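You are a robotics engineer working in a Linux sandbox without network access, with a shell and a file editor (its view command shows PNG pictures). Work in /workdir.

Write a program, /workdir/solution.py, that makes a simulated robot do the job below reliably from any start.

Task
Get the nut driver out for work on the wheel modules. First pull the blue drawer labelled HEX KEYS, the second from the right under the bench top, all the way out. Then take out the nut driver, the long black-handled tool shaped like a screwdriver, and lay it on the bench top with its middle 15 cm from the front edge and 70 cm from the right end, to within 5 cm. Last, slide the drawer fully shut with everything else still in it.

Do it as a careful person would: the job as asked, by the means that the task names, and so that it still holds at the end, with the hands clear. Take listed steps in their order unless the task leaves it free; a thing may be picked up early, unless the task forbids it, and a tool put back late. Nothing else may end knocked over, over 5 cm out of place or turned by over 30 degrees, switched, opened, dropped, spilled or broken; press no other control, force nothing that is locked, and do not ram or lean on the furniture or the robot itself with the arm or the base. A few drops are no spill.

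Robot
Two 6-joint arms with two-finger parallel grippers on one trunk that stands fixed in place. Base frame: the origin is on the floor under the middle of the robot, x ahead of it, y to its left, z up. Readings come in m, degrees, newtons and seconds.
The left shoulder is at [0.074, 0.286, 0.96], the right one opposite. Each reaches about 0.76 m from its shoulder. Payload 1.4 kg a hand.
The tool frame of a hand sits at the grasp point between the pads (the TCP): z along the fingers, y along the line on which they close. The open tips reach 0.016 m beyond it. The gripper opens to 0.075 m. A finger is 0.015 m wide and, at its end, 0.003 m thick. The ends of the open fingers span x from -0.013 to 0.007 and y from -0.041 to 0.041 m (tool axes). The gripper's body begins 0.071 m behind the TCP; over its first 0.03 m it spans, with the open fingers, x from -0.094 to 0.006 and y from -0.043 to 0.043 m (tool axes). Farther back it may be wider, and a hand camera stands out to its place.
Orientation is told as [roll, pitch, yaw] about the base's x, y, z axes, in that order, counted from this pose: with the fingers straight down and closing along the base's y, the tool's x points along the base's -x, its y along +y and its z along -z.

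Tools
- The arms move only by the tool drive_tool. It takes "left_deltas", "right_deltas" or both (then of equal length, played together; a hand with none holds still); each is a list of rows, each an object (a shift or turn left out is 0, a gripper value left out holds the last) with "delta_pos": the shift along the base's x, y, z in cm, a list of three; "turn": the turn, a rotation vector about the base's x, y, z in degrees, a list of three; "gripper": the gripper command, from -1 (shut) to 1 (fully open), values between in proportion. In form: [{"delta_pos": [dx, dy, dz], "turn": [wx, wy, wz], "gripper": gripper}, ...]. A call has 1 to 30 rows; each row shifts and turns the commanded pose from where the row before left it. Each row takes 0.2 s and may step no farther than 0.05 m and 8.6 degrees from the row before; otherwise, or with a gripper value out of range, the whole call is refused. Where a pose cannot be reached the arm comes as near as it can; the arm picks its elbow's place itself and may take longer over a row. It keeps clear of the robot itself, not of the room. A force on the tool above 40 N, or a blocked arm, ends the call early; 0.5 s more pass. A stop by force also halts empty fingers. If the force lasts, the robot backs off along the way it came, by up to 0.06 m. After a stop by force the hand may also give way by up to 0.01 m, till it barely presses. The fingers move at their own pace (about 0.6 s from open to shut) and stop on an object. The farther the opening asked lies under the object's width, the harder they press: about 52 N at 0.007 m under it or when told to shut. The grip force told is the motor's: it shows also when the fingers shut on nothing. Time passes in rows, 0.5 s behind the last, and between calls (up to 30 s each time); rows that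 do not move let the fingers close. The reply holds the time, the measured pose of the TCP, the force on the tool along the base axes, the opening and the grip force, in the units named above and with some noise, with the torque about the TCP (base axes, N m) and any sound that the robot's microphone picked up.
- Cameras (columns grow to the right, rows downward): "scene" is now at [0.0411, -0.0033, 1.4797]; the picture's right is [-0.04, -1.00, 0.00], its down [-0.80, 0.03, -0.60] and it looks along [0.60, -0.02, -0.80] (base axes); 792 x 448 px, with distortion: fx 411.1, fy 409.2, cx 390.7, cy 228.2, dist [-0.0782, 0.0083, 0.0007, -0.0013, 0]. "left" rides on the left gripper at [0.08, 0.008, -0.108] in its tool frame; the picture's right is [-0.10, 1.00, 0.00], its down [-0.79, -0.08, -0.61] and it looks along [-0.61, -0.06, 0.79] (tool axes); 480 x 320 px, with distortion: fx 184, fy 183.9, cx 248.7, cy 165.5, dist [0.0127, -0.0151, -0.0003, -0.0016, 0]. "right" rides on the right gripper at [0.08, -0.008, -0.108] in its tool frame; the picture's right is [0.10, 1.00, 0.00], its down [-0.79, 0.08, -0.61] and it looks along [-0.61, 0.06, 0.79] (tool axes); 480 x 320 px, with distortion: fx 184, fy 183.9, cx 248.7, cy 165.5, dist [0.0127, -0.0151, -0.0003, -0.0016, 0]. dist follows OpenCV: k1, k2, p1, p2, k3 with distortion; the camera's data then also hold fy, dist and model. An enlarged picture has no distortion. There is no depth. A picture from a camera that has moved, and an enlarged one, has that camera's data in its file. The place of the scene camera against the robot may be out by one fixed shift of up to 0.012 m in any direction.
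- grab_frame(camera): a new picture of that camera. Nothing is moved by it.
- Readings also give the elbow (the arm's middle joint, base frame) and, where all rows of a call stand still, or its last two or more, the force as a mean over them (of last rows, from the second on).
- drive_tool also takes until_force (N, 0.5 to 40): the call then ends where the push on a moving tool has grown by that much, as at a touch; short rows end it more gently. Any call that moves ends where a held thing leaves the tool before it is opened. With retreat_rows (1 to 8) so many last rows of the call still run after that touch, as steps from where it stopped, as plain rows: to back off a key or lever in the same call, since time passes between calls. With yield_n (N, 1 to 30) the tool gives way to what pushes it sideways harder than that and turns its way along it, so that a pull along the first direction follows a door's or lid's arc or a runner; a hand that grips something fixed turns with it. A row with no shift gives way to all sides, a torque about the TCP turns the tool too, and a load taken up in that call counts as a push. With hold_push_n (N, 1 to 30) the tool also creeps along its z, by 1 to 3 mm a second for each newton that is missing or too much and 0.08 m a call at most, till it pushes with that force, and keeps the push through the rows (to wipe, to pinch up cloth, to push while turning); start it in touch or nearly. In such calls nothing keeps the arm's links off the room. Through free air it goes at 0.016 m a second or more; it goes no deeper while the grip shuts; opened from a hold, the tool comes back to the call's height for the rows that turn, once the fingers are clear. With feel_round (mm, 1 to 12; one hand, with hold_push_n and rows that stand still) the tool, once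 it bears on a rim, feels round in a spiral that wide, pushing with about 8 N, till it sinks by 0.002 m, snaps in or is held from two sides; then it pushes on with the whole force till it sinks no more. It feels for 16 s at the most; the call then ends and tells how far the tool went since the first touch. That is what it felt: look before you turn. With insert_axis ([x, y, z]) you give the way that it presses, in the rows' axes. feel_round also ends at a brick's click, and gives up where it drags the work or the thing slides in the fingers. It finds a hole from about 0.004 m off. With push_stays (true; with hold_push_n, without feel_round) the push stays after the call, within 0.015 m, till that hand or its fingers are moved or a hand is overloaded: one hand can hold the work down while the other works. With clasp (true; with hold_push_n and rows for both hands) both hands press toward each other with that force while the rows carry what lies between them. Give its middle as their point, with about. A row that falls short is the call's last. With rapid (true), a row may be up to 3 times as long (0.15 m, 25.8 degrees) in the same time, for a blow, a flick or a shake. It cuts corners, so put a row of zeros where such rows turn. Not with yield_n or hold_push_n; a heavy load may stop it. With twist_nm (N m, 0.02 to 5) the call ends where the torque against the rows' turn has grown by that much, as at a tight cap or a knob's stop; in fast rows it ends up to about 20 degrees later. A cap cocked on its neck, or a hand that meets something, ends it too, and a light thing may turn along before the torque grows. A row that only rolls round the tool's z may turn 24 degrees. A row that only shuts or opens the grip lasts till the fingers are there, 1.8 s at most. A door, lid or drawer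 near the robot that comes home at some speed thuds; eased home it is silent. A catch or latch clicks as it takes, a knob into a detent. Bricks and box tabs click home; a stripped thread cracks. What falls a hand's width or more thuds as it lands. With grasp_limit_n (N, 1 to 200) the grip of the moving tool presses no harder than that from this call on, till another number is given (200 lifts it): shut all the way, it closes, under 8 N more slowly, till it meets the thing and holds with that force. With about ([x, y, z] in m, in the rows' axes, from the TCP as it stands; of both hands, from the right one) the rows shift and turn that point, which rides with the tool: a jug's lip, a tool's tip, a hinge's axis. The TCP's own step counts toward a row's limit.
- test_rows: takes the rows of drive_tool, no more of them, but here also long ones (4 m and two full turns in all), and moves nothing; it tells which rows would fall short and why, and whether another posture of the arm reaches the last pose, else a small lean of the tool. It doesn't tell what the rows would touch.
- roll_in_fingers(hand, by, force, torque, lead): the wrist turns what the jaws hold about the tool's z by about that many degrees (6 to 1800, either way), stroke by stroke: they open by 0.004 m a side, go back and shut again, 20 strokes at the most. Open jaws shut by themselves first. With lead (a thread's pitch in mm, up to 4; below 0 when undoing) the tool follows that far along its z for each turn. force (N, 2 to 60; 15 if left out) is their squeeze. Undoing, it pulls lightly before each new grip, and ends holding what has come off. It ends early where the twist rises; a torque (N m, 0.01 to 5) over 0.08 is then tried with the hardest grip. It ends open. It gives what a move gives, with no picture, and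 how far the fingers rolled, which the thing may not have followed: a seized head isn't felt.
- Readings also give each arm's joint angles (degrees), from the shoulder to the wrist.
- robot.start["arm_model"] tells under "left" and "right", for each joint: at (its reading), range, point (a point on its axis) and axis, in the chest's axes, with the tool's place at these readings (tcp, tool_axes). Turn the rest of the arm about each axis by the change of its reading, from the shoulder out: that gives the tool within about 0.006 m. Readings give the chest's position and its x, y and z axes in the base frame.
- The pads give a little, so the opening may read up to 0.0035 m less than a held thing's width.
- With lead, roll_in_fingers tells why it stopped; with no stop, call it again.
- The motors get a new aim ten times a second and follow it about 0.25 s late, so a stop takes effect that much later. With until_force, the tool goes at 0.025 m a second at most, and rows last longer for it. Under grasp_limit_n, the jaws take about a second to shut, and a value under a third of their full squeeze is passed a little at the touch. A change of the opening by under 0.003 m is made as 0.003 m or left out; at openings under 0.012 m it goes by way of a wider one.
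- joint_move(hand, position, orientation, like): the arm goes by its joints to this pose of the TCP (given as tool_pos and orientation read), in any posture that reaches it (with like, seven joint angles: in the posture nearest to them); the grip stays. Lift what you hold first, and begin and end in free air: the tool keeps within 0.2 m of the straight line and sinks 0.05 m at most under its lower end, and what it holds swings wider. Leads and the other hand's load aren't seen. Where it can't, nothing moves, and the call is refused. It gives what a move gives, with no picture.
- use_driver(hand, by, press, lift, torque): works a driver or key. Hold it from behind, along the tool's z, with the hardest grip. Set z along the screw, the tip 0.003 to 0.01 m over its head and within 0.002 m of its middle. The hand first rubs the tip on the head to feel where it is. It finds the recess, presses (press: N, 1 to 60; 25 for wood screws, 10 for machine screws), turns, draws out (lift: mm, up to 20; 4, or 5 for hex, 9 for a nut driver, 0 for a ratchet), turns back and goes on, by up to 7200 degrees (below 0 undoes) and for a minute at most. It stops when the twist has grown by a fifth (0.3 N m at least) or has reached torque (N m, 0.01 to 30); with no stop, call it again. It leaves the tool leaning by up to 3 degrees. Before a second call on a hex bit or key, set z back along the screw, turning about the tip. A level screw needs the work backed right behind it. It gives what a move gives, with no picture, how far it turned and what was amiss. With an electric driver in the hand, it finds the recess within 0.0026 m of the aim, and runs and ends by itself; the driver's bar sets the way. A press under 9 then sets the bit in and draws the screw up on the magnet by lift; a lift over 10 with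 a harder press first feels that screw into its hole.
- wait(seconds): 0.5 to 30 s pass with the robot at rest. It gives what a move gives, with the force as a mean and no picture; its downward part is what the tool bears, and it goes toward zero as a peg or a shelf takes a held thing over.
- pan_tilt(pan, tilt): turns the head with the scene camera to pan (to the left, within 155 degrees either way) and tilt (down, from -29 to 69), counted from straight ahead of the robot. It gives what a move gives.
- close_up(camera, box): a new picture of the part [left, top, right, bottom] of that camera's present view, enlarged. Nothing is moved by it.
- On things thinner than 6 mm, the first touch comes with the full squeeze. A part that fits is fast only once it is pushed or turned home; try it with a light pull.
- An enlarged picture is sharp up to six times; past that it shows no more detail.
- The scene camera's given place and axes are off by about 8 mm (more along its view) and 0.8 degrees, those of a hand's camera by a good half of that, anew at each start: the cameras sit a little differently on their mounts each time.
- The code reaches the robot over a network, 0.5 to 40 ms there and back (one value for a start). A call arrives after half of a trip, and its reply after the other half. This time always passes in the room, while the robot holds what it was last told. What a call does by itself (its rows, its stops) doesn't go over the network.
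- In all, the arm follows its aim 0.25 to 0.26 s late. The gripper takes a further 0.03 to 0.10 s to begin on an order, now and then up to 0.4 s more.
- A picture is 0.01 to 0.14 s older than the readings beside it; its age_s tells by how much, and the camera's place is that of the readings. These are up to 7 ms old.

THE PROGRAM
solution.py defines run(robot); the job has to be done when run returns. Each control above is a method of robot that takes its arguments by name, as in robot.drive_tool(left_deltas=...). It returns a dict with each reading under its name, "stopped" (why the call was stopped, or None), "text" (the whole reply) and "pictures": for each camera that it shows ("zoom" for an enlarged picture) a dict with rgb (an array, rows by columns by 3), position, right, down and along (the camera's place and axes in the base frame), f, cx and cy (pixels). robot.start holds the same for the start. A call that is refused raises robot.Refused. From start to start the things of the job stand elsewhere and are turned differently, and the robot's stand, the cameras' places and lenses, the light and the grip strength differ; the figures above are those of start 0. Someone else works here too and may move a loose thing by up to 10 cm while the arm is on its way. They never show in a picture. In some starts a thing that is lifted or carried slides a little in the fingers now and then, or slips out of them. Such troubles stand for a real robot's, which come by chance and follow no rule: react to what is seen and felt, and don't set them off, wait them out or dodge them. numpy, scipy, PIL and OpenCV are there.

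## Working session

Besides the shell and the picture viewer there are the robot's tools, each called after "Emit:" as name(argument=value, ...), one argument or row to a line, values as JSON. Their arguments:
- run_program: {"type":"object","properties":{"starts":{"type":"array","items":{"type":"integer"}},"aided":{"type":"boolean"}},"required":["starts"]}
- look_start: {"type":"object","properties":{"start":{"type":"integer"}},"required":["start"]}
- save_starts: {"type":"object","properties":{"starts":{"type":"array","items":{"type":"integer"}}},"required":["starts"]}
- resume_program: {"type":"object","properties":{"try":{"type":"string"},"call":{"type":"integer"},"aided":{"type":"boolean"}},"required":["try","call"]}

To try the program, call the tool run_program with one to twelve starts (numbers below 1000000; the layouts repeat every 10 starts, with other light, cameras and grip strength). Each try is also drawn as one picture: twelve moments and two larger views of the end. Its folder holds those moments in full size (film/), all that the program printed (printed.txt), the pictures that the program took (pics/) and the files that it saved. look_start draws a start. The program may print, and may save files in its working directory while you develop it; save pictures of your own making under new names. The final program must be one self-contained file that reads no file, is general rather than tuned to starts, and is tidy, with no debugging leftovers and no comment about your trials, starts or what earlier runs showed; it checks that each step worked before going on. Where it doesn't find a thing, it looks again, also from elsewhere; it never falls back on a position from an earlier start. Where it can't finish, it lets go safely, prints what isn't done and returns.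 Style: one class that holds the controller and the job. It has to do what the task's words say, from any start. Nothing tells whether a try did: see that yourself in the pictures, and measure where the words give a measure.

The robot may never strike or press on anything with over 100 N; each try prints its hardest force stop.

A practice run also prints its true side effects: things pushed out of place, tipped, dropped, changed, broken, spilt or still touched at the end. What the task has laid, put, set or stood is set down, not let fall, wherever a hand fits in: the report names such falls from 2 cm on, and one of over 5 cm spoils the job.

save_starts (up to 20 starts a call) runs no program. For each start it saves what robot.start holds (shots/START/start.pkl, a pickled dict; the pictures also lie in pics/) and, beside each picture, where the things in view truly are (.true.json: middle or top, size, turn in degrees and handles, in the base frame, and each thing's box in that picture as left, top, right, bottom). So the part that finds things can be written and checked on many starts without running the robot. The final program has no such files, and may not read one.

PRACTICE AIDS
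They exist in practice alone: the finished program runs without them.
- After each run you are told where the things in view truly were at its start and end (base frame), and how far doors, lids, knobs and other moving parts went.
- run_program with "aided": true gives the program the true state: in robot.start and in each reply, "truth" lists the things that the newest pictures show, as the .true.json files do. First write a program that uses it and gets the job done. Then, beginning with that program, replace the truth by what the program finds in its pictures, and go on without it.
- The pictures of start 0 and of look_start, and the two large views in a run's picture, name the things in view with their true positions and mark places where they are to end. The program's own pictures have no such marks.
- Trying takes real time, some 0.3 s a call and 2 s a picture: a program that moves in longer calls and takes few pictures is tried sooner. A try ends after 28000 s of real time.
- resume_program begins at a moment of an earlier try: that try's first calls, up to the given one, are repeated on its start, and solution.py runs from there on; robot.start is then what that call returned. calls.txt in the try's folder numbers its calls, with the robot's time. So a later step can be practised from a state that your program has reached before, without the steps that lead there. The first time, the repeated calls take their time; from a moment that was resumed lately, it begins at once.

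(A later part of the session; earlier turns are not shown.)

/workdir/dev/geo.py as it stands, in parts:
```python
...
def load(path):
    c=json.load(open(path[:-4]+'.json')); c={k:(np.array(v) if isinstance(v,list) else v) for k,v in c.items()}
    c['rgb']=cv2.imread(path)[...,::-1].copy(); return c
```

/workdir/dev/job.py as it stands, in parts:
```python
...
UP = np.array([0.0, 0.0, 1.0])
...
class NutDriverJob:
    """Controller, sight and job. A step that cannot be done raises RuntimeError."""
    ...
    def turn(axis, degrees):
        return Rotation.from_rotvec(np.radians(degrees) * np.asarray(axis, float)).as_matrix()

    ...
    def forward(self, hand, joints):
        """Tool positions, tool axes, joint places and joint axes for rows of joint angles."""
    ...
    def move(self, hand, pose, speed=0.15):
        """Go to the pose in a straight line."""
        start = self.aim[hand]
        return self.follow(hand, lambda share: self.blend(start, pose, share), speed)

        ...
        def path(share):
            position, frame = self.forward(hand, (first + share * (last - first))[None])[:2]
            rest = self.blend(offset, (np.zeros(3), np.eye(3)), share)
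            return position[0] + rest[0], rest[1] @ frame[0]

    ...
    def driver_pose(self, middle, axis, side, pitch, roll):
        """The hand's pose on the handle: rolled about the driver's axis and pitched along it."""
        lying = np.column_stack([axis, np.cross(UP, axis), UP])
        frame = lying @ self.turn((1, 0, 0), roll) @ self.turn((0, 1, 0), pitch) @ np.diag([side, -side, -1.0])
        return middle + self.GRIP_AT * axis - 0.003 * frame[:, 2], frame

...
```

View /workdir/runs/008_start0/film.png

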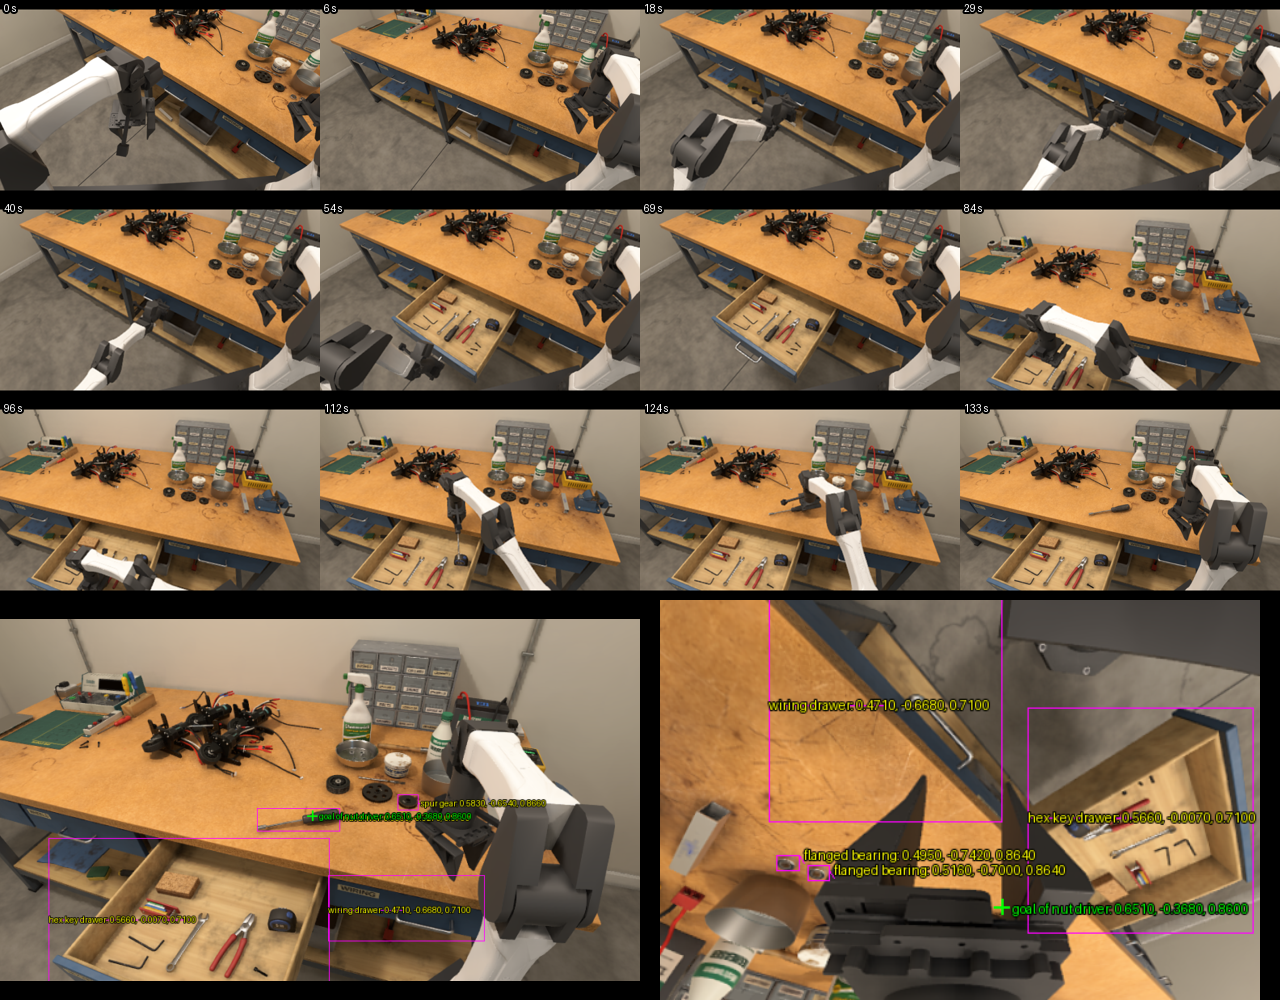

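```bash
cd /workdir; grep "^      #" runs/008_start0/log.txt | cut -c7-200 | sed -n 1,110p
```

```text
#1 t4.0 l n16 [0.2205, 0.4516, 1.02] [0.4, 0.3, 0.1] F [2.9, 2.3, 2.4] g 0.0751 q [-36  -3   0  99  84  90 -36]
#2 t4.8 r n1 [0.248, -0.4794, 1.019] [-0.5, -0.1, 0.0] F [-3.2, 0.8, -2.3] g 0.0751 q [-38   5   0  91  84  90 -38]
#4 grab_frame {'camera': 'scene'}
#6 grab_frame {'camera': 'scene'}
#8 close_up {'camera': 'scene', 'box': [235, 72, 545, 383]}
#9 t11.2 l n1 [0.2205, 0.4512, 1.0197] [0.2, 0.2, 0.1] F [1.6, 0.6, 0.1] g 0.0401 q [-36  -3   0  99  85  90 -36]
#10 t17.9 l n30 [0.5558, -0.0661, 0.8862] [69.8, -0.3, -133.8] F [-0.6, 1.0, 2.4] g 0.0401 q [ 39  45   0 103 -38  86 -91]
#11 t18.6 l n1 [0.5545, -0.0677, 0.8852] [69.7, -0.1, -134.1] F [0.6, 0.8, 1.4] g 0.0401 q [ 40  45   0 103 -38  86 -91]
#12 t20.6 l n7 [0.5736, -0.0871, 0.754] [69.3, -0.2, -134.2] F [-4.2, 2.7, 3.5] g 0.0401 q [ 40  71   0  88 -48  86 -91]
#13 t21.5 l n1 [0.5731, -0.0872, 0.7485] [70.0, 0.0, -134.3] F [-5.1, 5.7, 5.9] g 0.0401 q [ 40  72   0  87 -50  86 -92]
#14 grab_frame {'camera': 'left'}
#15 t22.6 l n2 [0.6048, -0.107, 0.7588] [71.2, 0.2, -134.2] F [-8.3, 5.8, 5.1] g 0.0401 q [ 39  77   0  74 -42  85 -92]
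#16 t23.4 l n1 [0.605, -0.103, 0.7527] [70.1, 0.2, -134.0] F [-4.2, 2.6, 2.7] g 0.0401 q [ 39  77   0  74 -41  85 -92]
#17 t24.3 l n2 [0.6155, -0.1116, 0.7475] [70.1, 0.2, -134.0] F [-7.2, 5.3, 5.2] g 0.0401 q [ 39  80   0  68 -38  85 -92]
#18 t25.1 l n1 [0.6177, -0.1142, 0.7462] [70.1, 0.2, -134.0] F [-6.0, 4.8, 5.1] g 0.0401 q [ 39  81   0  66 -37  85 -92]
#19 t25.8 l n1 [0.6196, -0.1153, 0.7458] [70.2, 0.2, -134.1] F [-5.6, 3.5, 4.2] g 0.0401 q [ 39  82   0  64 -36  85 -92]
#20 t26.6 l n1 [0.6221, -0.1176, 0.7446] [70.2, 0.2, -134.1] F [-5.8, 4.9, 3.5] g 0.0401 q [ 39  83   0  63 -36  85 -92]
#21 t27.4 l n1 [0.6236, -0.1192, 0.7435] [70.2, 0.2, -134.1] F [-7.7, 6.3, 5.0] g 0.0401 q [ 39  83   0  61 -35  85 -92]
#22 t28.1 l n1 [0.6256, -0.1214, 0.7425] [70.2, 0.2, -134.1] F [-6.6, 4.3, 4.0] g 0.0401 q [ 39  84   0  60 -34  85 -92]
#23 t28.9 l n1 [0.6277, -0.1233, 0.7421] [69.9, 0.2, -134.1] F [-7.7, 6.0, 4.5] g 0.0401 q [ 39  85   0  58 -33  85 -92]
#24 t29.6 l n1 [0.6293, -0.1261, 0.7403] [69.9, 0.2, -134.2] F [-10.0, 8.5, 6.7] g 0.0401 q [ 39  86   0  56 -32  86 -92]
#25 t30.4 l n1 [0.6318, -0.1276, 0.7397] [69.9, 0.2, -134.2] F [-8.8, 5.6, 5.0] g 0.0401 q [ 39  87   0  54 -31  86 -92]
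#26 t31.1 l n1 [0.6339, -0.1295, 0.7391] [69.9, 0.2, -134.2] F [-6.4, 5.5, 4.9] g 0.0401 q [ 39  88   0  52 -30  86 -92]
#27 t32.0 l n1 [0.6362, -0.1324, 0.7385] [69.9, 0.2, -134.2] F [-10.4, 8.6, 6.9] g 0.0401 q [ 39  89   0  50 -28  86 -92]
#28 t32.7 l n1 [0.6384, -0.1339, 0.7369] [69.9, 0.2, -134.2] F [-7.9, 6.1, 4.4] g 0.0401 q [ 39  90   0  48 -27  86 -92]
#29 t33.5 l n1 [0.6412, -0.1362, 0.7363] [69.9, 0.2, -134.2] F [-8.8, 7.4, 5.3] g 0.0401 q [ 39  91   0  45 -26  86 -92]
#30 t34.2 l n1 [0.6432, -0.1379, 0.735] [69.9, 0.2, -134.2] F [-6.6, 5.9, 5.5] g 0.0401 q [ 39  93   0  42 -25  86 -92]
#31 t35.0 l n1 [0.6443, -0.1392, 0.7338] [69.9, 0.2, -134.2] F [-6.8, 6.8, 3.8] g 0.0401 q [ 39  94   0  40 -24  86 -92]
#32 t35.8 l n1 [0.6471, -0.1414, 0.7328] [69.9, 0.2, -134.2] F [-13.4, 11.4, 8.2] g 0.0401 q [ 39  96   0  36 -22  86 -92]
#33 t36.5 l n1 [0.6494, -0.1437, 0.7325] [69.9, 0.2, -134.2] F [-9.6, 7.7, 5.2] g 0.0401 q [ 39  98   0  32 -20  86 -92]
#34 t37.3 l n1 [0.6515, -0.1456, 0.7315] [70.0, 0.2, -134.2] F [-8.7, 8.5, 6.3] g 0.0401 q [ 39 100   0  28 -18  86 -92]
#35 t38.0 l n1 [0.652, -0.1463, 0.7239] [69.2, 0.1, -134.2] F [-5.1, 4.9, 5.5] g 0.0401 q [ 39 104   0  20 -13  86 -92]
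#36 t38.8 l n1 [0.6536, -0.1475, 0.7282] [69.7, 0.2, -134.2] F [-0.9, 0.7, 0.8] g 0.0401 q [ 39 105   0  17 -12  86 -92]
#37 t39.5 l n1 [0.6536, -0.1476, 0.7283] [69.7, 0.2, -134.2] F [0.3, 0.6, 1.8] g 0.0401 q [ 39 105   0  17 -12  86 -92]
#38 t40.3 l n1 [0.6418, -0.1369, 0.7092] [67.3, -0.3, -134.6] F [12.2, -8.4, -7.9] g 0.0401 q [ 39  98   0  36 -20  85 -92]
#39 t41.4 l n1 [0.647, -0.1413, 0.7293] [70.5, -0.5, -134.4] F [11.2, -9.1, 0.2] g 0.0119 q [ 39  96   0  36 -23  85 -91]
#40 t42.2 l n1 [0.6444, -0.1371, 0.73] [70.8, -0.8, -134.6] F [16.4, -13.8, -4.5] g 0.0119 q [ 39  94   0  41 -26  84 -91]
#41 t48.8 l n30 [0.3917, 0.1113, 0.7265] [25.5, -1.0, -134.4] F [10.1, -7.4, -14.5] g 0.0119 q [ 34  35   0 135 -15  85 -99]
#42 t49.6 l n1 [0.3913, 0.111, 0.7265] [25.5, -1.0, -134.4] F [10.7, -6.3, -14.3] g 0.0119 q [ 34  35   0 136 -16  85 -99]
#43 t51.3 l n6 [0.368, 0.1342, 0.7264] [24.6, -0.8, -134.4] F [11.5, -6.2, -15.8] g 0.0119 q [  33   32    0  143  -19   84 -100]
#44 t52.1 l n1 [0.3655, 0.1375, 0.7261] [24.6, -0.8, -134.2] F [10.6, -6.9, -15.8] g 0.0119 q [  32   32    0  144  -19   84 -100]
#45 t52.8 l n1 [0.3626, 0.1397, 0.7257] [24.6, -0.8, -134.2] F [12.5, -6.6, -17.0] g 0.0119 q [  32   31    0  144  -20   84 -100]
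#46 t53.6 l n1 [0.3596, 0.1433, 0.7257] [24.6, -0.8, -134.2] F [10.3, -6.8, -14.6] g 0.0119 q [  32   31    0  146  -21   84 -101]
#47 t54.3 l n1 [0.3589, 0.1443, 0.7255] [24.7, -0.8, -134.2] F [13.1, -9.9, -20.2] g 0.0119 q [  32   31    0  146  -21   84 -101]
#48 t55.1 l n1 [0.3586, 0.1446, 0.7257] [25.4, -1.1, -134.4] F [17.5, -10.5, -23.0] g 0.0119 q [  32   31    0  147  -22   84 -101]
#49 t56.9 l n6 [0.3625, 0.1416, 0.7269] [27.0, -1.4, -134.4] F [3.6, -3.7, -0.9] g 0.0119 q [  31   31    0  147  -24   83 -101]
#50 t57.6 l n1 [0.3626, 0.1416, 0.727] [27.6, -1.7, -134.5] F [2.6, -3.5, -1.4] g 0.0119 q [  31   32    0  147  -25   82 -101]
#51 t59.0 l n1 [0.3627, 0.1413, 0.7272] [27.7, -1.7, -134.5] F [0.7, -0.8, 0.2] g 0.0398 q [  31   31    0  147  -25   82 -101]
#52 t60.6 l n5 [0.3402, 0.1665, 0.7737] [25.9, -1.5, -134.2] F [1.4, 0.1, -3.6] g 0.0398 q [  29   14    0  153  -12   82 -103]
#53 t62.8 l n8 [0.3373, 0.1699, 0.9151] [25.2, -1.7, -134.2] F [0.0, -1.8, -3.1] g 0.0398 q [  29  -14    0  136   33   82 -104]
#54 t69.3 l n29 [0.2154, 0.4543, 1.0141] [-1.2, -0.5, -0.4] F [-2.1, -2.8, -3.1] g 0.0398 q [-38  -4   0 100  84  89 -39]
#55 t70.0 l n1 [0.2185, 0.4509, 1.0187] [-0.2, 0.0, 0.6] F [-3.5, -1.1, -3.8] g 0.0398 q [-37  -4   0  99  84  90 -36]
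#57 close_up {'camera': 'scene', 'box': [297, 134, 484, 321]}
#59 close_up {'camera': 'scene', 'box': [237, 74, 544, 381]}
#61 close_up {'camera': 'scene', 'box': [279, 116, 502, 339]}
#62 t77.7 r n1 [0.2503, -0.4798, 1.0195] [-0.4, -0.1, 0.1] F [-1.2, 0.7, -0.8] g 0.0751 q [-37   5   0  90  84  90 -38]
#63 t84.2 r n29 [0.494, 0.0027, 0.9297] [-12.8, -7.9, 137.3] F [-5.6, -5.5, -1.8] g 0.0751 q [ 36  51   0  42  75  80 -99]
#64 t86.2 r n7 [0.4944, 0.0049, 0.8025] [-5.0, -9.6, 136.3] F [-9.3, -6.3, 0.3] g 0.0751 q [ 36  65   0  45  67  80 -99]
#65 t87.0 r n1 [0.486, 0.0028, 0.7842] [-3.6, -10.1, 136.6] F [-7.5, -6.4, -1.5] g 0.0751 q [ 37  65   0  49  65  80 -99]
#66 t87.7 r n1 [0.4918, 0.0072, 0.794] [-5.1, -9.9, 136.8] F [-3.1, -3.5, -1.5] g 0.0751 q [ 37  64   0  47  65  79 -99]
#67 grab_frame {'camera': 'right'}
#68 t89.1 r n3 [0.4995, 0.0501, 0.7691] [-7.7, -9.8, 138.2] F [-10.2, -8.2, 1.7] g 0.0751 q [ 40  77   0  28  68  79 -97]
#69 t90.0 r n1 [0.4908, 0.0478, 0.7564] [-4.8, -10.1, 137.3] F [-4.6, -4.9, 1.1] g 0.0751 q [ 40  82   0  22  73  79 -96]
#70 grab_frame {'camera': 'right'}
#71 t91.2 r n1 [0.4822, 0.0401, 0.7415] [-2.0, -10.4, 136.9] F [-2.1, -1.6, -0.7] g 0.0541 q [ 40  82   0  24  73  79 -96]
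#72 t92.1 r n3 [0.475, 0.0344, 0.734] [0.1, -10.4, 136.1] F [1.7, 0.3, -0.9] g 0.0541 q [ 40  82   0  25  74  80 -96]
#73 t93.5 r n4 [0.486, 0.0479, 0.7327] [-3.7, -10.1, 136.9] F [-6.7, -6.6, 3.5] g 0.0541 q [ 41  83   0  23  71  80 -96]
#74 t94.2 r n1 [0.4861, 0.0482, 0.7318] [-3.7, -10.0, 137.0] F [-2.2, -3.3, 3.8] g 0.0541 q [ 41  84   0  23  71  80 -96]
#75 t95.0 r n1 [0.4894, 0.0515, 0.7285] [-4.8, -9.9, 137.2] F [6.0, 3.9, 1.0] g 0.0541 q [ 41  84   0  22  70  80 -96]
#76 t95.7 r n1 [0.4814, 0.046, 0.7177] [-2.5, -10.1, 136.7] F [-3.7, -5.1, 2.2] g 0.0541 q [ 41  85   0  23  70  80 -96]
#77 t96.5 r n1 [0.4787, 0.044, 0.7111] [-1.7, -10.2, 136.5] F [-4.9, -5.6, 2.7] g 0.0541 q [ 41  86   0  23  70  80 -96]
#78 t97.2 r n1 [0.4772, 0.043, 0.7088] [-1.4, -10.2, 136.5] F [-19.3, -17.0, 4.9] g 0.0541 q [ 41  85   0  24  70  80 -96]
#79 t98.0 r n1 [0.4776, 0.0434, 0.7084] [-1.5, -10.1, 136.5] F [-13.4, -12.3, 5.6] g 0.0541 q [ 41  86   0  24  70  80 -96]
#80 t99.1 r n1 [0.4733, 0.0387, 0.7005] [0.0, -10.1, 136.3] F [7.1, 5.2, -2.2] g 0.0541 q [ 41  87   0  24  71  80 -96]
#81 t100.0 r n2 [0.468, 0.0329, 0.6958] [-3.0, -9.8, 133.9] F [10.0, 7.9, -5.0] g 0.0541 q [ 41  76   0  48  54  80 -93]
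#82 t101.0 r n1 [0.4777, 0.0413, 0.7053] [-6.2, -9.7, 134.5] F [9.8, 9.0, -0.1] g 0.0333 q [ 41  74   0  48  52  80 -93]
#83 t102.5 r n5 [0.4733, 0.0396, 0.7317] [-5.4, -10.2, 134.6] F [6.5, 4.6, -3.6] g 0.0333 q [ 41  71   0  49  55  80 -93]
#84 t105.2 r n10 [0.4761, 0.0425, 0.9356] [-14.7, -9.6, 136.0] F [-8.2, -7.3, -4.0] g 0.0333 q [ 41  53   0  38  75  79 -93]
#85 t111.9 r n30 [0.5834, -0.2235, 0.9209] [4.9, -19.8, -23.1] F [-13.6, -1.4, -4.5] g 0.0333 q [ 8 55  0 36 68 96 29]
#86 t116.4 r n20 [0.6298, -0.3941, 0.9202] [21.9, -9.9, -107.2] F [5.4, -0.9, -0.6] g 0.0333 q [-10  56   0  38  65 102  93]
#87 t117.2 r n1 [0.6312, -0.4025, 0.9314] [25.5, -9.1, -108.7] F [12.8, -2.2, 1.4] g 0.0333 q [-11  51   0  46  58 101  93]
#88 t118.0 r n1 [0.6271, -0.4009, 0.9209] [24.5, -9.2, -108.5] F [12.2, -0.8, 0.5] g 0.0333 q [-11  50   0  49  57 101  93]
#89 t118.7 r n1 [0.6323, -0.4025, 0.9354] [26.3, -8.9, -108.8] F [11.5, -1.6, 1.2] g 0.0333 q [-11  50   0  47  57 101  93]
#90 t120.3 r n5 [0.6357, -0.4002, 0.9054] [26.8, -8.1, -108.5] F [7.8, -1.4, -0.4] g 0.0333 q [-11  50   0  55  49 100  93]
#91 t121.1 r n1 [0.6365, -0.4004, 0.9036] [27.2, -7.7, -108.7] F [12.7, -1.5, 2.0] g 0.0333 q [-11  50   0  56  48 100  93]
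#92 t121.8 r n1 [0.6369, -0.3994, 0.9022] [27.3, -7.5, -108.6] F [6.8, -1.9, 1.0] g 0.0333 q [-11  50   0  56  47 100  93]
#93 t122.6 r n1 [0.637, -0.399, 0.9018] [27.7, -7.4, -108.7] F [9.3, -2.0, 1.7] g 0.0333 q [-11  49   0  57  46 100  93]
#94 t123.5 r n2 [0.6369, -0.3977, 0.9014] [27.9, -7.0, -108.6] F [2.2, -1.1, -1.5] g 0.0333 q [-11  49   0  58  46 100  93]
#95 t124.5 r n1 [0.6386, -0.3982, 0.9022] [28.4, -6.8, -108.6] F [2.1, -1.0, -0.6] g 0.0503 q [-11  49   0  58  45 100  93]
#96 t125.8 r n4 [0.6215, -0.3875, 0.948] [29.0, -6.5, -108.7] F [5.5, -2.5, -1.5] g 0.0503 q [-10  42   0  60  50 100  94]
#97 t131.3 r n24 [0.2566, -0.4794, 1.0255] [1.4, 0.6, -1.0] F [3.3, -1.7, 1.7] g 0.0503 q [-37   8   0  86  88  89 -36]
#98 t132.2 r n1 [0.2493, -0.478, 1.0209] [0.3, 0.0, 0.0] F [5.4, -2.5, 3.8] g 0.0503 q [-38   5   0  90  85  90 -38]
#100 close_up {'camera': 'scene', 'box': [216, 54, 564, 402]}
```

```bash
cd /workdir; cat runs/008_start0/printed.txt | tail -20; sed -n 90,125p runs/008_start0/calls.txt | cut -c1-150; cat > dev/off.py <<'E'
import pickle,numpy as np,sys
sys.path.insert(0,'/workdir/dev')
from job import *
np.set_printoptions(precision=3,suppress=True,linewidth=200)
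class R: pass
def mk(n=0):
    r=R(); r.start=pickle.load(open(f'/workdir/shots/{n}/start.pkl','rb'))
    j=NutDriverJob(r)
    d=np.array([.70711,-.70711,0]); u=np.array([.70711,.70711,0])
    H={0:(0.673,-0.114),3:(0.673,-0.114),1:(0.602,-0.114),7:(0.602,-0.114),9:(0.602,-0.114),2:(0.602,-0.044),5:(0.602,-0.044)}.get(n%10,(0.638,-0.079))
    j.axes=np.column_stack([d,u,UP]); j.shut_bar=np.array([*H,0.724]); j.corner=np.array([*H,0])+0.014*d-0.895*u
    j.bar=j.shut_bar-0.4*d
    return j
E
python3 - <<'E'
import sys; sys.path.insert(0,'/workdir/dev')
from off import *
j=mk(0)
m=j.robot.start['arm_model']['right']
for k,v in m.items(): print(k,np.array(v))
for e in (0,10,15,20,30,45,60,75,90):
    t,f,p,a=j.forward('right',np.array([[0,60,0,e,60,90,0.]]))
    print(e,np.linalg.norm(p[0,4]-p[0,1]))
t,f,p,a=j.forward('right',np.array([[0,0,0,90,90,90,0.]])); print(t,f,p)
E
```

```text
  File "<frozen runpy>", line 88, in _run_code
  File "solution.py", line 834, in run
    NutDriverJob(_Rob(robot)).run()
    ~~~~~~~~~~~~~~~~~~~~~~~~~~~~~^^
  File "solution.py", line 778, in run
    self.lay_out_driver()
    ~~~~~~~~~~~~~~~~~~~^^
  File "solution.py", line 823, in f
    try: r=g(self,*a,**k)
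           ~^^^^^^^^^^^^^
  File "solution.py", line 766, in lay_out_driver
    set_down = self.fetch(*driver)
  File "solution.py", line 823, in f
    try: r=g(self,*a,**k)
           ~^^^^^^^^^^^^^
  File "solution.py", line 750, in fetch
    raise RuntimeError("the nut driver or its place is out of reach")
RuntimeError: the nut driver or its place is out of reach
90 120.3 s drive_tool
91 121.1 s drive_tool
92 121.8 s drive_tool
93 122.6 s drive_tool
94 123.5 s drive_tool
95 124.5 s drive_tool
96 125.8 s drive_tool
97 131.3 s drive_tool
98 132.2 s drive_tool
99 133.2 s pan_tilt
100 133.3 s close_up
at [-42.5    4.11   0.    91.38  83.94  90.49 -42.5 ]
range [[-148.  173.]
 [ -88.  118.]
 [   0.    0.]
 [   2.  175.]
 [ -88.   88.]
 [   2.  178.]
 [-118.  118.]]
point [[ 0.06  -0.3   -0.041]
 [ 0.075 -0.314  0.   ]
 [ 0.075 -0.314  0.   ]
 [ 0.089 -0.326  0.263]
 [ 0.273 -0.495  0.3  ]
 [ 0.302 -0.522  0.226]
 [ 0.273 -0.496  0.19 ]]
axis [[ 0.     0.     1.   ]
 [ 0.676  0.737  0.   ]
 [ 0.     0.     0.   ]
 [ 0.676  0.737  0.   ]
 [ 0.676  0.737  0.   ]
 [-0.737  0.676 -0.01 ]
 [ 0.002 -0.013 -1.   ]]
slides [False False False False False False False]
tcp [ 0.23  -0.498  0.059]
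tool_axes [[-1.     0.    -0.002]
 [ 0.     1.    -0.013]
 [ 0.002 -0.013 -1.   ]]
0 0.5124541436357948
10 0.5158896884457306
15 0.5161365121542149
20 0.5154014523690664
30 0.5109931566472461
45 0.49711221517176674
60 0.47473158645456043
75 0.4442349498671025
90 0.4061453946351645
[[ 0.281 -0.3    1.044]] [[[-1. -0.  0.]
  [-0.  1. -0.]
  [-0. -0. -1.]]] [[[ 0.06  -0.3    0.919]
  [ 0.08  -0.3    0.96 ]
  [ 0.08  -0.3    0.96 ]
  [ 0.08  -0.3    1.224]
  [ 0.325 -0.3    1.284]
  [ 0.365 -0.3    1.21 ]
  [ 0.325 -0.3    1.175]]]
```

```bash
cd /workdir; python3 - <<'E'
from PIL import Image
a=[Image.open(f'runs/008_start0/pics/{n}.png').convert('RGB') for n in ('079_right','083_right','069_zoom','119_zoom')]
print([i.size for i in a])
W=Image.new('RGB',(1440,480+720))
W.paste(a[0].resize((720,480)),(0,0)); W.paste(a[1].resize((720,480)),(720,0)); W.paste(a[2].resize((720,720)),(0,480)); W.paste(a[3].resize((720,720)),(720,480)); W.save('m1.png')
E
```

```text
[(480, 320), (480, 320), (792, 447), (792, 447)]
```

View /workdir/m1.png

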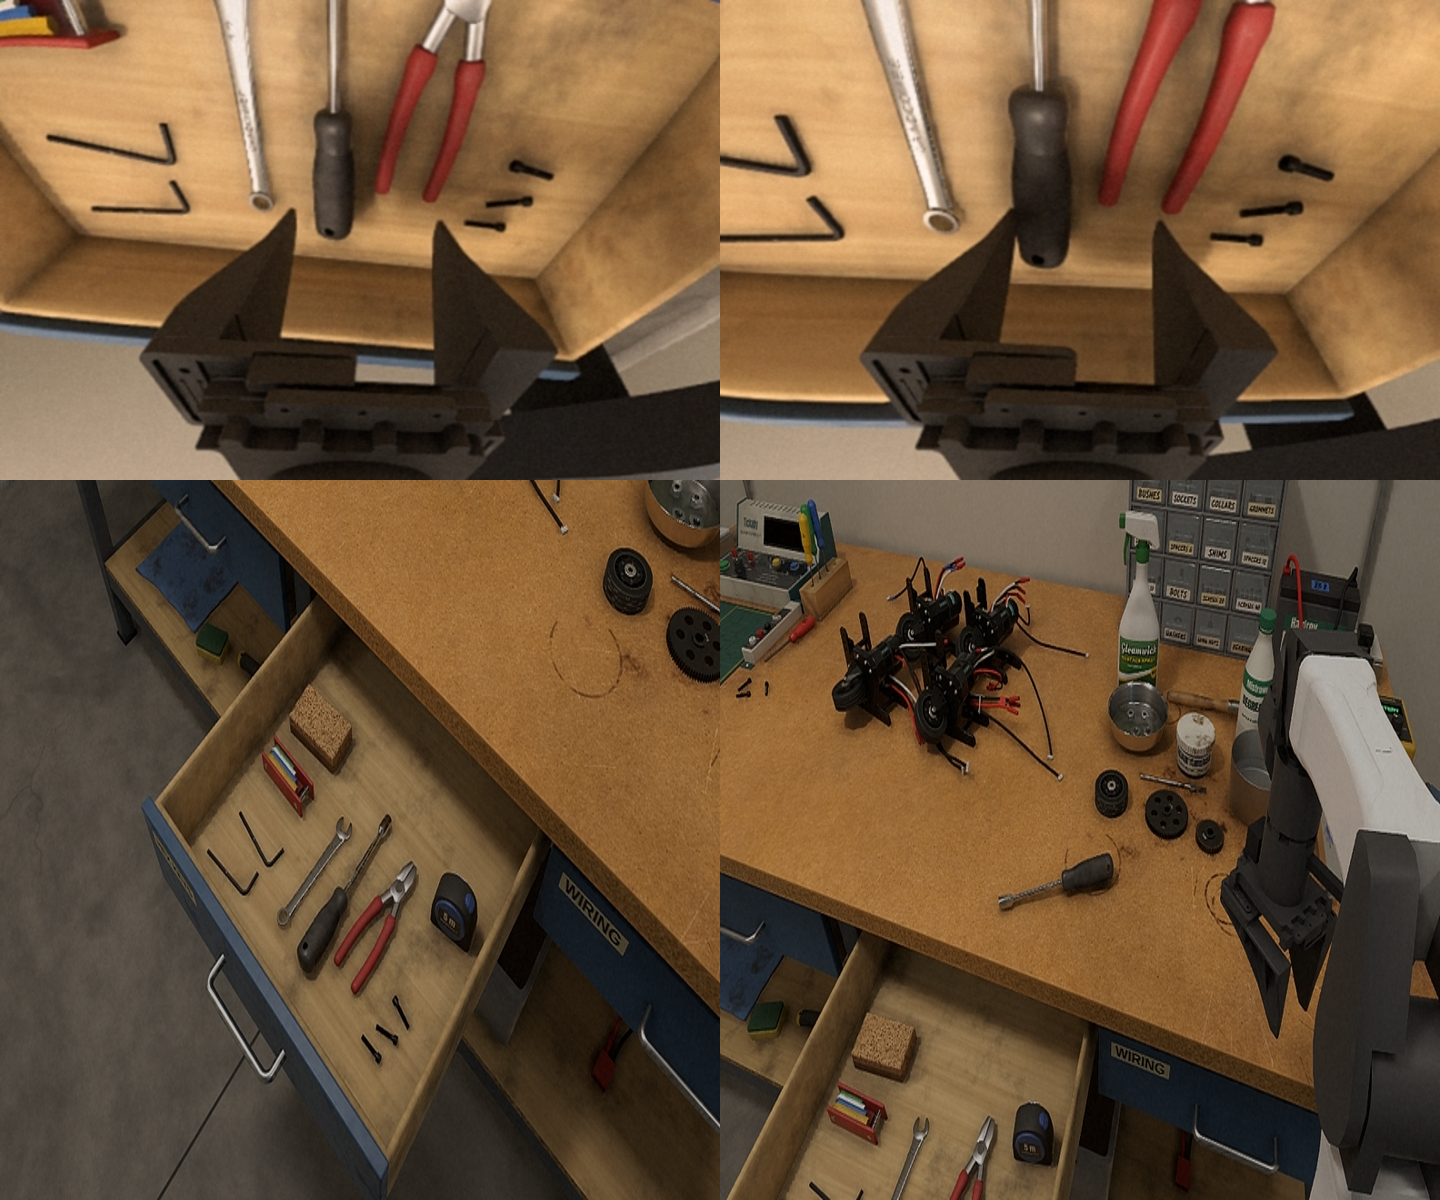

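```bash
cd /workdir; ls shots/0 shots/0/pics; python3 -c "
import json
t=json.load(open('shots/0/pics/000_right.true.json'))
print(type(t)); 
for x in (t if isinstance(t,list) else t.items()): print(x)
" | cut -c1-330 | head -20; cat dev/t6.py; cat runs/008_start0/pics/083_right.json
```

```text
shots/0:
pics
start.pkl

shots/0/pics:
000_left.json
000_left.png
000_left.true.json
000_right.json
000_right.png
000_right.true.json
000_scene.json
000_scene.png
000_scene.true.json
<class 'dict'>
('time_s', 0.0)
('things', [{'name': 'hex key drawer', 'centre': [0.849, -0.29, 0.71], 'handles': [[0.673, -0.114, 0.724]], 'moves': 'slides', 'axis': [-0.71, 0.71, 0.0], 'now': 0.0, 'shut_open': [0.0, 0.4]}, {'name': 'workbench right end', 'top': [0.46, -0.629, 0.86], 'size': [0.72, 0.36], 'yaw': -135.0}, {'name': 'flanged bearing', 'centre': 
from geo import *
from scipy.spatial.transform import Rotation as Rot
P=np.array([(0.37,-0.035,0.693),(0.382,-0.062,.693),(0.402,-0.086,.693),(0.492,0.037,0.704),(0.5144,0.1045,0.693),(0.53,0.0,0.704),(0.59,0.195,0.691),(0.626,0.145,0.691)])
for f,px in (('079',[(803,150),(819,134),(835,112),(702,112),(654,133),(702,73),(573,131),(553,96)]),('083',[(1304,159),(1328,140),(1351,110),(1174,112),(1107,146),(1173,60),None,None])):
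    c=load(f'../runs/008_start0/pics/{f}_right.png'); off=480 if f=='079' else 960
    idx=[i for i,p in enumerate(px) if p]; q=np.array([(px[i][0]-off,px[i][1]) for i in idx],float)
    K,k=KD(c); R=np.array([c['right'],c['down'],c['along']]); rv=Rot.from_matrix(R).as_rotvec(); tv=-R@c['position']
    ok,r2,t2=cv2.solvePnP(P[idx],q,K,k,rv.copy().reshape(3,1),tv.copy().reshape(3,1),True)
    R2=Rot.from_rotvec(r2.ravel()).as_matrix(); pos=-R2.T@t2.ravel()
    print(f,'age',c['age_s'],'read',c['position'],B(c['position']),'true',B(pos),'rot err',B(np.degrees(Rot.from_matrix(R2.T@R).as_rotvec())),'res',np.abs(cv2.projectPoints(P[idx],r2,t2,K,k)[0][:,0]-q).max())
    Rt=np.array([[.1,1,0],[-.79,.08,-.61],[-.61,.06,.79]]); T=R.T@Rt; print('  tcp read',c['position']-T@[.08,-.008,-.108],'true',pos-R2.T@Rt@[.08,-.008,-.108])
{"position": [0.562, -0.02, 0.8509], "right": [-0.6132, -0.7834, -0.101], "down": [-0.5795, 0.3592, 0.7316], "along": [-0.5368, 0.5071, -0.6742], "f": 184.0, "cx": 248.7, "cy": 165.5, "fy": 183.9, "dist": [0.0127, -0.0151, -0.0003, -0.0016, 0], "model": "radial", "age_s": 0.102}
```

```bash
cd /workdir; python3 -c "
import json
for f in ('right','scene'):
  t=json.load(open('shots/0/pics/000_%s.true.json'%f))
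  print(t.keys())
  for x in t['things']: print(x)
  for k in t:
    if k!='things': print(k,t[k])
" | cut -c1-400 | head -60
```

```text
dict_keys(['time_s', 'things'])
{'name': 'hex key drawer', 'centre': [0.849, -0.29, 0.71], 'handles': [[0.673, -0.114, 0.724]], 'moves': 'slides', 'axis': [-0.71, 0.71, 0.0], 'now': 0.0, 'shut_open': [0.0, 0.4]}
{'name': 'workbench right end', 'top': [0.46, -0.629, 0.86], 'size': [0.72, 0.36], 'yaw': -135.0}
{'name': 'flanged bearing', 'centre': [0.516, -0.7, 0.864], 'size': [0.03, 0.03, 0.009], 'yaw': -55.0, 'tilt': 0, 'foot_top_z': [0.86, 0.869]}
{'name': 'flanged bearing', 'centre': [0.495, -0.742, 0.864], 'size': [0.03, 0.03, 0.009], 'yaw': -35.0, 'tilt': 0, 'foot_top_z': [0.86, 0.869]}
{'name': 'spur gear', 'centre': [0.583, -0.654, 0.866], 'size': [0.058, 0.058, 0.012], 'yaw': 173.0, 'tilt': 0, 'foot_top_z': [0.86, 0.872]}
{'name': 'wiring drawer', 'centre': [0.471, -0.668, 0.71], 'handles': [[0.295, -0.493, 0.724]], 'moves': 'slides', 'axis': [-0.71, 0.71, 0.0], 'now': 0.0, 'shut_open': [0.0, 0.4], 'box': [107, 6, 288, 190]}
{'name': 'square tube', 'centre': [0.446, -0.848, 0.873], 'size': [0.025, 0.16, 0.025], 'yaw': -133.0, 'tilt': 0, 'foot_top_z': [0.86, 0.885], 'box': [24, 169, 76, 226]}
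time_s 0.0
dict_keys(['time_s', 'things'])
{'name': 'hex key drawer', 'centre': [0.849, -0.29, 0.71], 'handles': [[0.673, -0.114, 0.724]], 'moves': 'slides', 'axis': [-0.71, 0.71, 0.0], 'now': 0.0, 'shut_open': [0.0, 0.4], 'box': [386, 161, 545, 276]}
{'name': 'workbench right end', 'top': [0.46, -0.629, 0.86], 'size': [0.72, 0.36], 'yaw': -135.0}
{'name': 'flanged bearing', 'centre': [0.516, -0.7, 0.864], 'size': [0.03, 0.03, 0.009], 'yaw': -55.0, 'tilt': 0, 'foot_top_z': [0.86, 0.869], 'box': [717, 210, 734, 224]}
{'name': 'flanged bearing', 'centre': [0.495, -0.742, 0.864], 'size': [0.03, 0.03, 0.009], 'yaw': -35.0, 'tilt': 0, 'foot_top_z': [0.86, 0.869], 'box': [741, 217, 756, 226]}
{'name': 'spur gear', 'centre': [0.583, -0.654, 0.866], 'size': [0.058, 0.058, 0.012], 'yaw': 173.0, 'tilt': 0, 'foot_top_z': [0.86, 0.872], 'box': [675, 181, 706, 205]}
{'name': 'wiring drawer', 'centre': [0.471, -0.668, 0.71], 'handles': [[0.295, -0.493, 0.724]], 'moves': 'slides', 'axis': [-0.71, 0.71, 0.0], 'now': 0.0, 'shut_open': [0.0, 0.4], 'box': [528, 248, 764, 418]}
{'name': 'square tube', 'centre': [0.446, -0.848, 0.873], 'size': [0.025, 0.16, 0.025], 'yaw': -133.0, 'tilt': 0, 'foot_top_z': [0.86, 0.885]}
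time_s 0.0
```

```bash
cd /workdir; python3 - <<'E'
import pickle
s=pickle.load(open('shots/0/start.pkl','rb'))
open('dev/model0.py','w').write('_MODEL=%r\n'%({h:{k:(v.tolist() if hasattr(v,'tolist') else v) for k,v in m.items()} for h,m in s['arm_model'].items()},))
print(s.keys())
E
cat > dev/e4.py <<'E'

import pickle
def run(robot):
    print('start keys',[k for k in robot.start if not k.startswith(('left','right'))])
    robot.start.setdefault('arm_model',_MODEL)
    j=NutDriverJob(robot); rec=[]
    def note(tag,wait=0):
        if wait: j.state=robot.wait(seconds=wait)
        r=robot.grab_frame(camera='right')
        t=[x for x in r['truth'] if x['name']=='nut driver']
        rec.append(dict(tag=tag,q=j.state['right_joint angles'],pos=j.state['right_tool_pos'],ori=j.state['right_orientation'],F=j.state['right_contact_force'],aim=j.aim['right'],t=t[0] if t else None,stop=j.state['stopped']))
        pickle.dump(rec,open('rec.pkl','wb'))
    note('first',1.0)
    sh=np.array([0.06,-0.3,0]); f0=j.aim['right'][1]
    rad=np.array([np.cos(np.radians(41)),np.sin(np.radians(41)),0]); tang=np.cross(UP,rad)
    d=np.array([.7071,-.7071,0])
    base=j.driver_pose(np.zeros(3),d,1,10,0)[1]
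    def P(r,z,lean): return sh+r*rad+z*UP, j.turn(tang,-lean)@base
    for r,z,lean in [(0.50,0.90,10),(0.50,0.80,10),(0.46,0.80,10),(0.50,0.80,10),(0.53,0.80,10),(0.50,0.80,10),(0.50,0.80,0),(0.50,0.80,10),(0.50,0.80,20),(0.50,0.80,10),(0.50,0.86,10),(0.50,0.80,10),
                     (0.54,0.80,20),(0.57,0.80,20),(0.54,0.80,20),(0.54,0.76,20),(0.54,0.86,20),(0.54,0.80,30),(0.54,0.80,10),(0.54,0.78,5),(0.55,0.77,5),(0.50,0.80,5),(0.45,0.90,0),(0.45,0.95,-10),(0.45,0.95,0),(0.55,0.95,30)]:
        j.move('right',P(r,z,lean),0.1); note((r,z,lean)); note('w',1.5)
E
cat dev/job.py dev/model0.py dev/e4.py > solution.py
```

```text
dict_keys(['stopped', 'text', 'time', 'left_tool_pos', 'left_orientation', 'left_contact_force', 'left_wrist_torque', 'left_finger_gap', 'left_finger_force', 'left_joint angles', 'left_elbow', 'right_tool_pos', 'right_orientation', 'right_contact_force', 'right_wrist_torque', 'right_finger_gap', 'right_finger_force', 'right_joint angles', 'right_elbow', 'chest position', 'chest axes', 'head pan, tilt', 'pictures', 'arm_model'])
```

Emit:
resume_program(
  try="008_start0",
  call=84,
  aided=true,
)

```text
start 0: the program ran to its end; ended at 200 s after 106 calls; force stops 2, the hardest at 40 N; side effects: nut driver is still touched; picture: runs/009_start0/film.png
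truly, at the start (base frame, m): hex key drawer middle [0.849, -0.29, 0.71], slid to 0.0 (shut 0.0, open 0.4); workbench right end top [0.46, -0.629, 0.86], turned -135.0 degrees; flanged bearing middle [0.516, -0.7, 0.864], turned -55.0 degrees; flanged bearing middle [0.495, -0.742, 0.864], turned -35.0 degrees; spur gear middle [0.583, -0.654, 0.866], turned 173.0 degrees; wiring drawer middle [0.471, -0.668, 0.71], slid to 0.0 (shut 0.0, open 0.4); square tube middle [0.446, -0.848, 0.873], turned -133.0 degrees
truly, at the end (base frame, m): hex key drawer middle [0.566, -0.007, 0.71], slid to 0.4 (shut 0.0, open 0.4); nut driver middle [0.533, 0.004, 0.882], turned -44.0 degrees; workbench right end top [0.46, -0.629, 0.86], turned -135.0 degrees; spanner middle [0.569, 0.046, 0.693], turned -47.0 degrees; pliers middle [0.497, -0.069, 0.697], turned -49.0 degrees; cap screw middle [0.374, -0.039, 0.693], turned 143.0 degrees; cap screw middle [0.386, -0.065, 0.693], turned 158.0 degrees; cap screw middle [0.405, -0.09, 0.693], turned 117.0 degrees; hex key middle [0.626, 0.145, 0.691], turned -143.0 degrees; hex key middle [0.59, 0.195, 0.691], turned -130.0 degrees; hex key set middle [0.689, 0.096, 0.703], turned -135.0 degrees; tape measure middle [0.491, -0.187, 0.722], turned -125.0 degrees; sanding block middle [0.753, 0.032, 0.704], turned -130.0 degrees
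truly, parts that move: hex key drawer slides from 0 (shut) to 400 (open) mm: 0 at the start, 0 to 400 on the way, 400 at the end; wiring drawer slides from 0 (shut) to 400 (open) mm: 0 at the start, 0 to 0 on the way, 0 at the end
start keys ['stopped', 'text', 'time', 'chest position', 'chest axes', 'head pan, tilt', 'stops so far', 'truth', 'pictures', 'arm_model']
```

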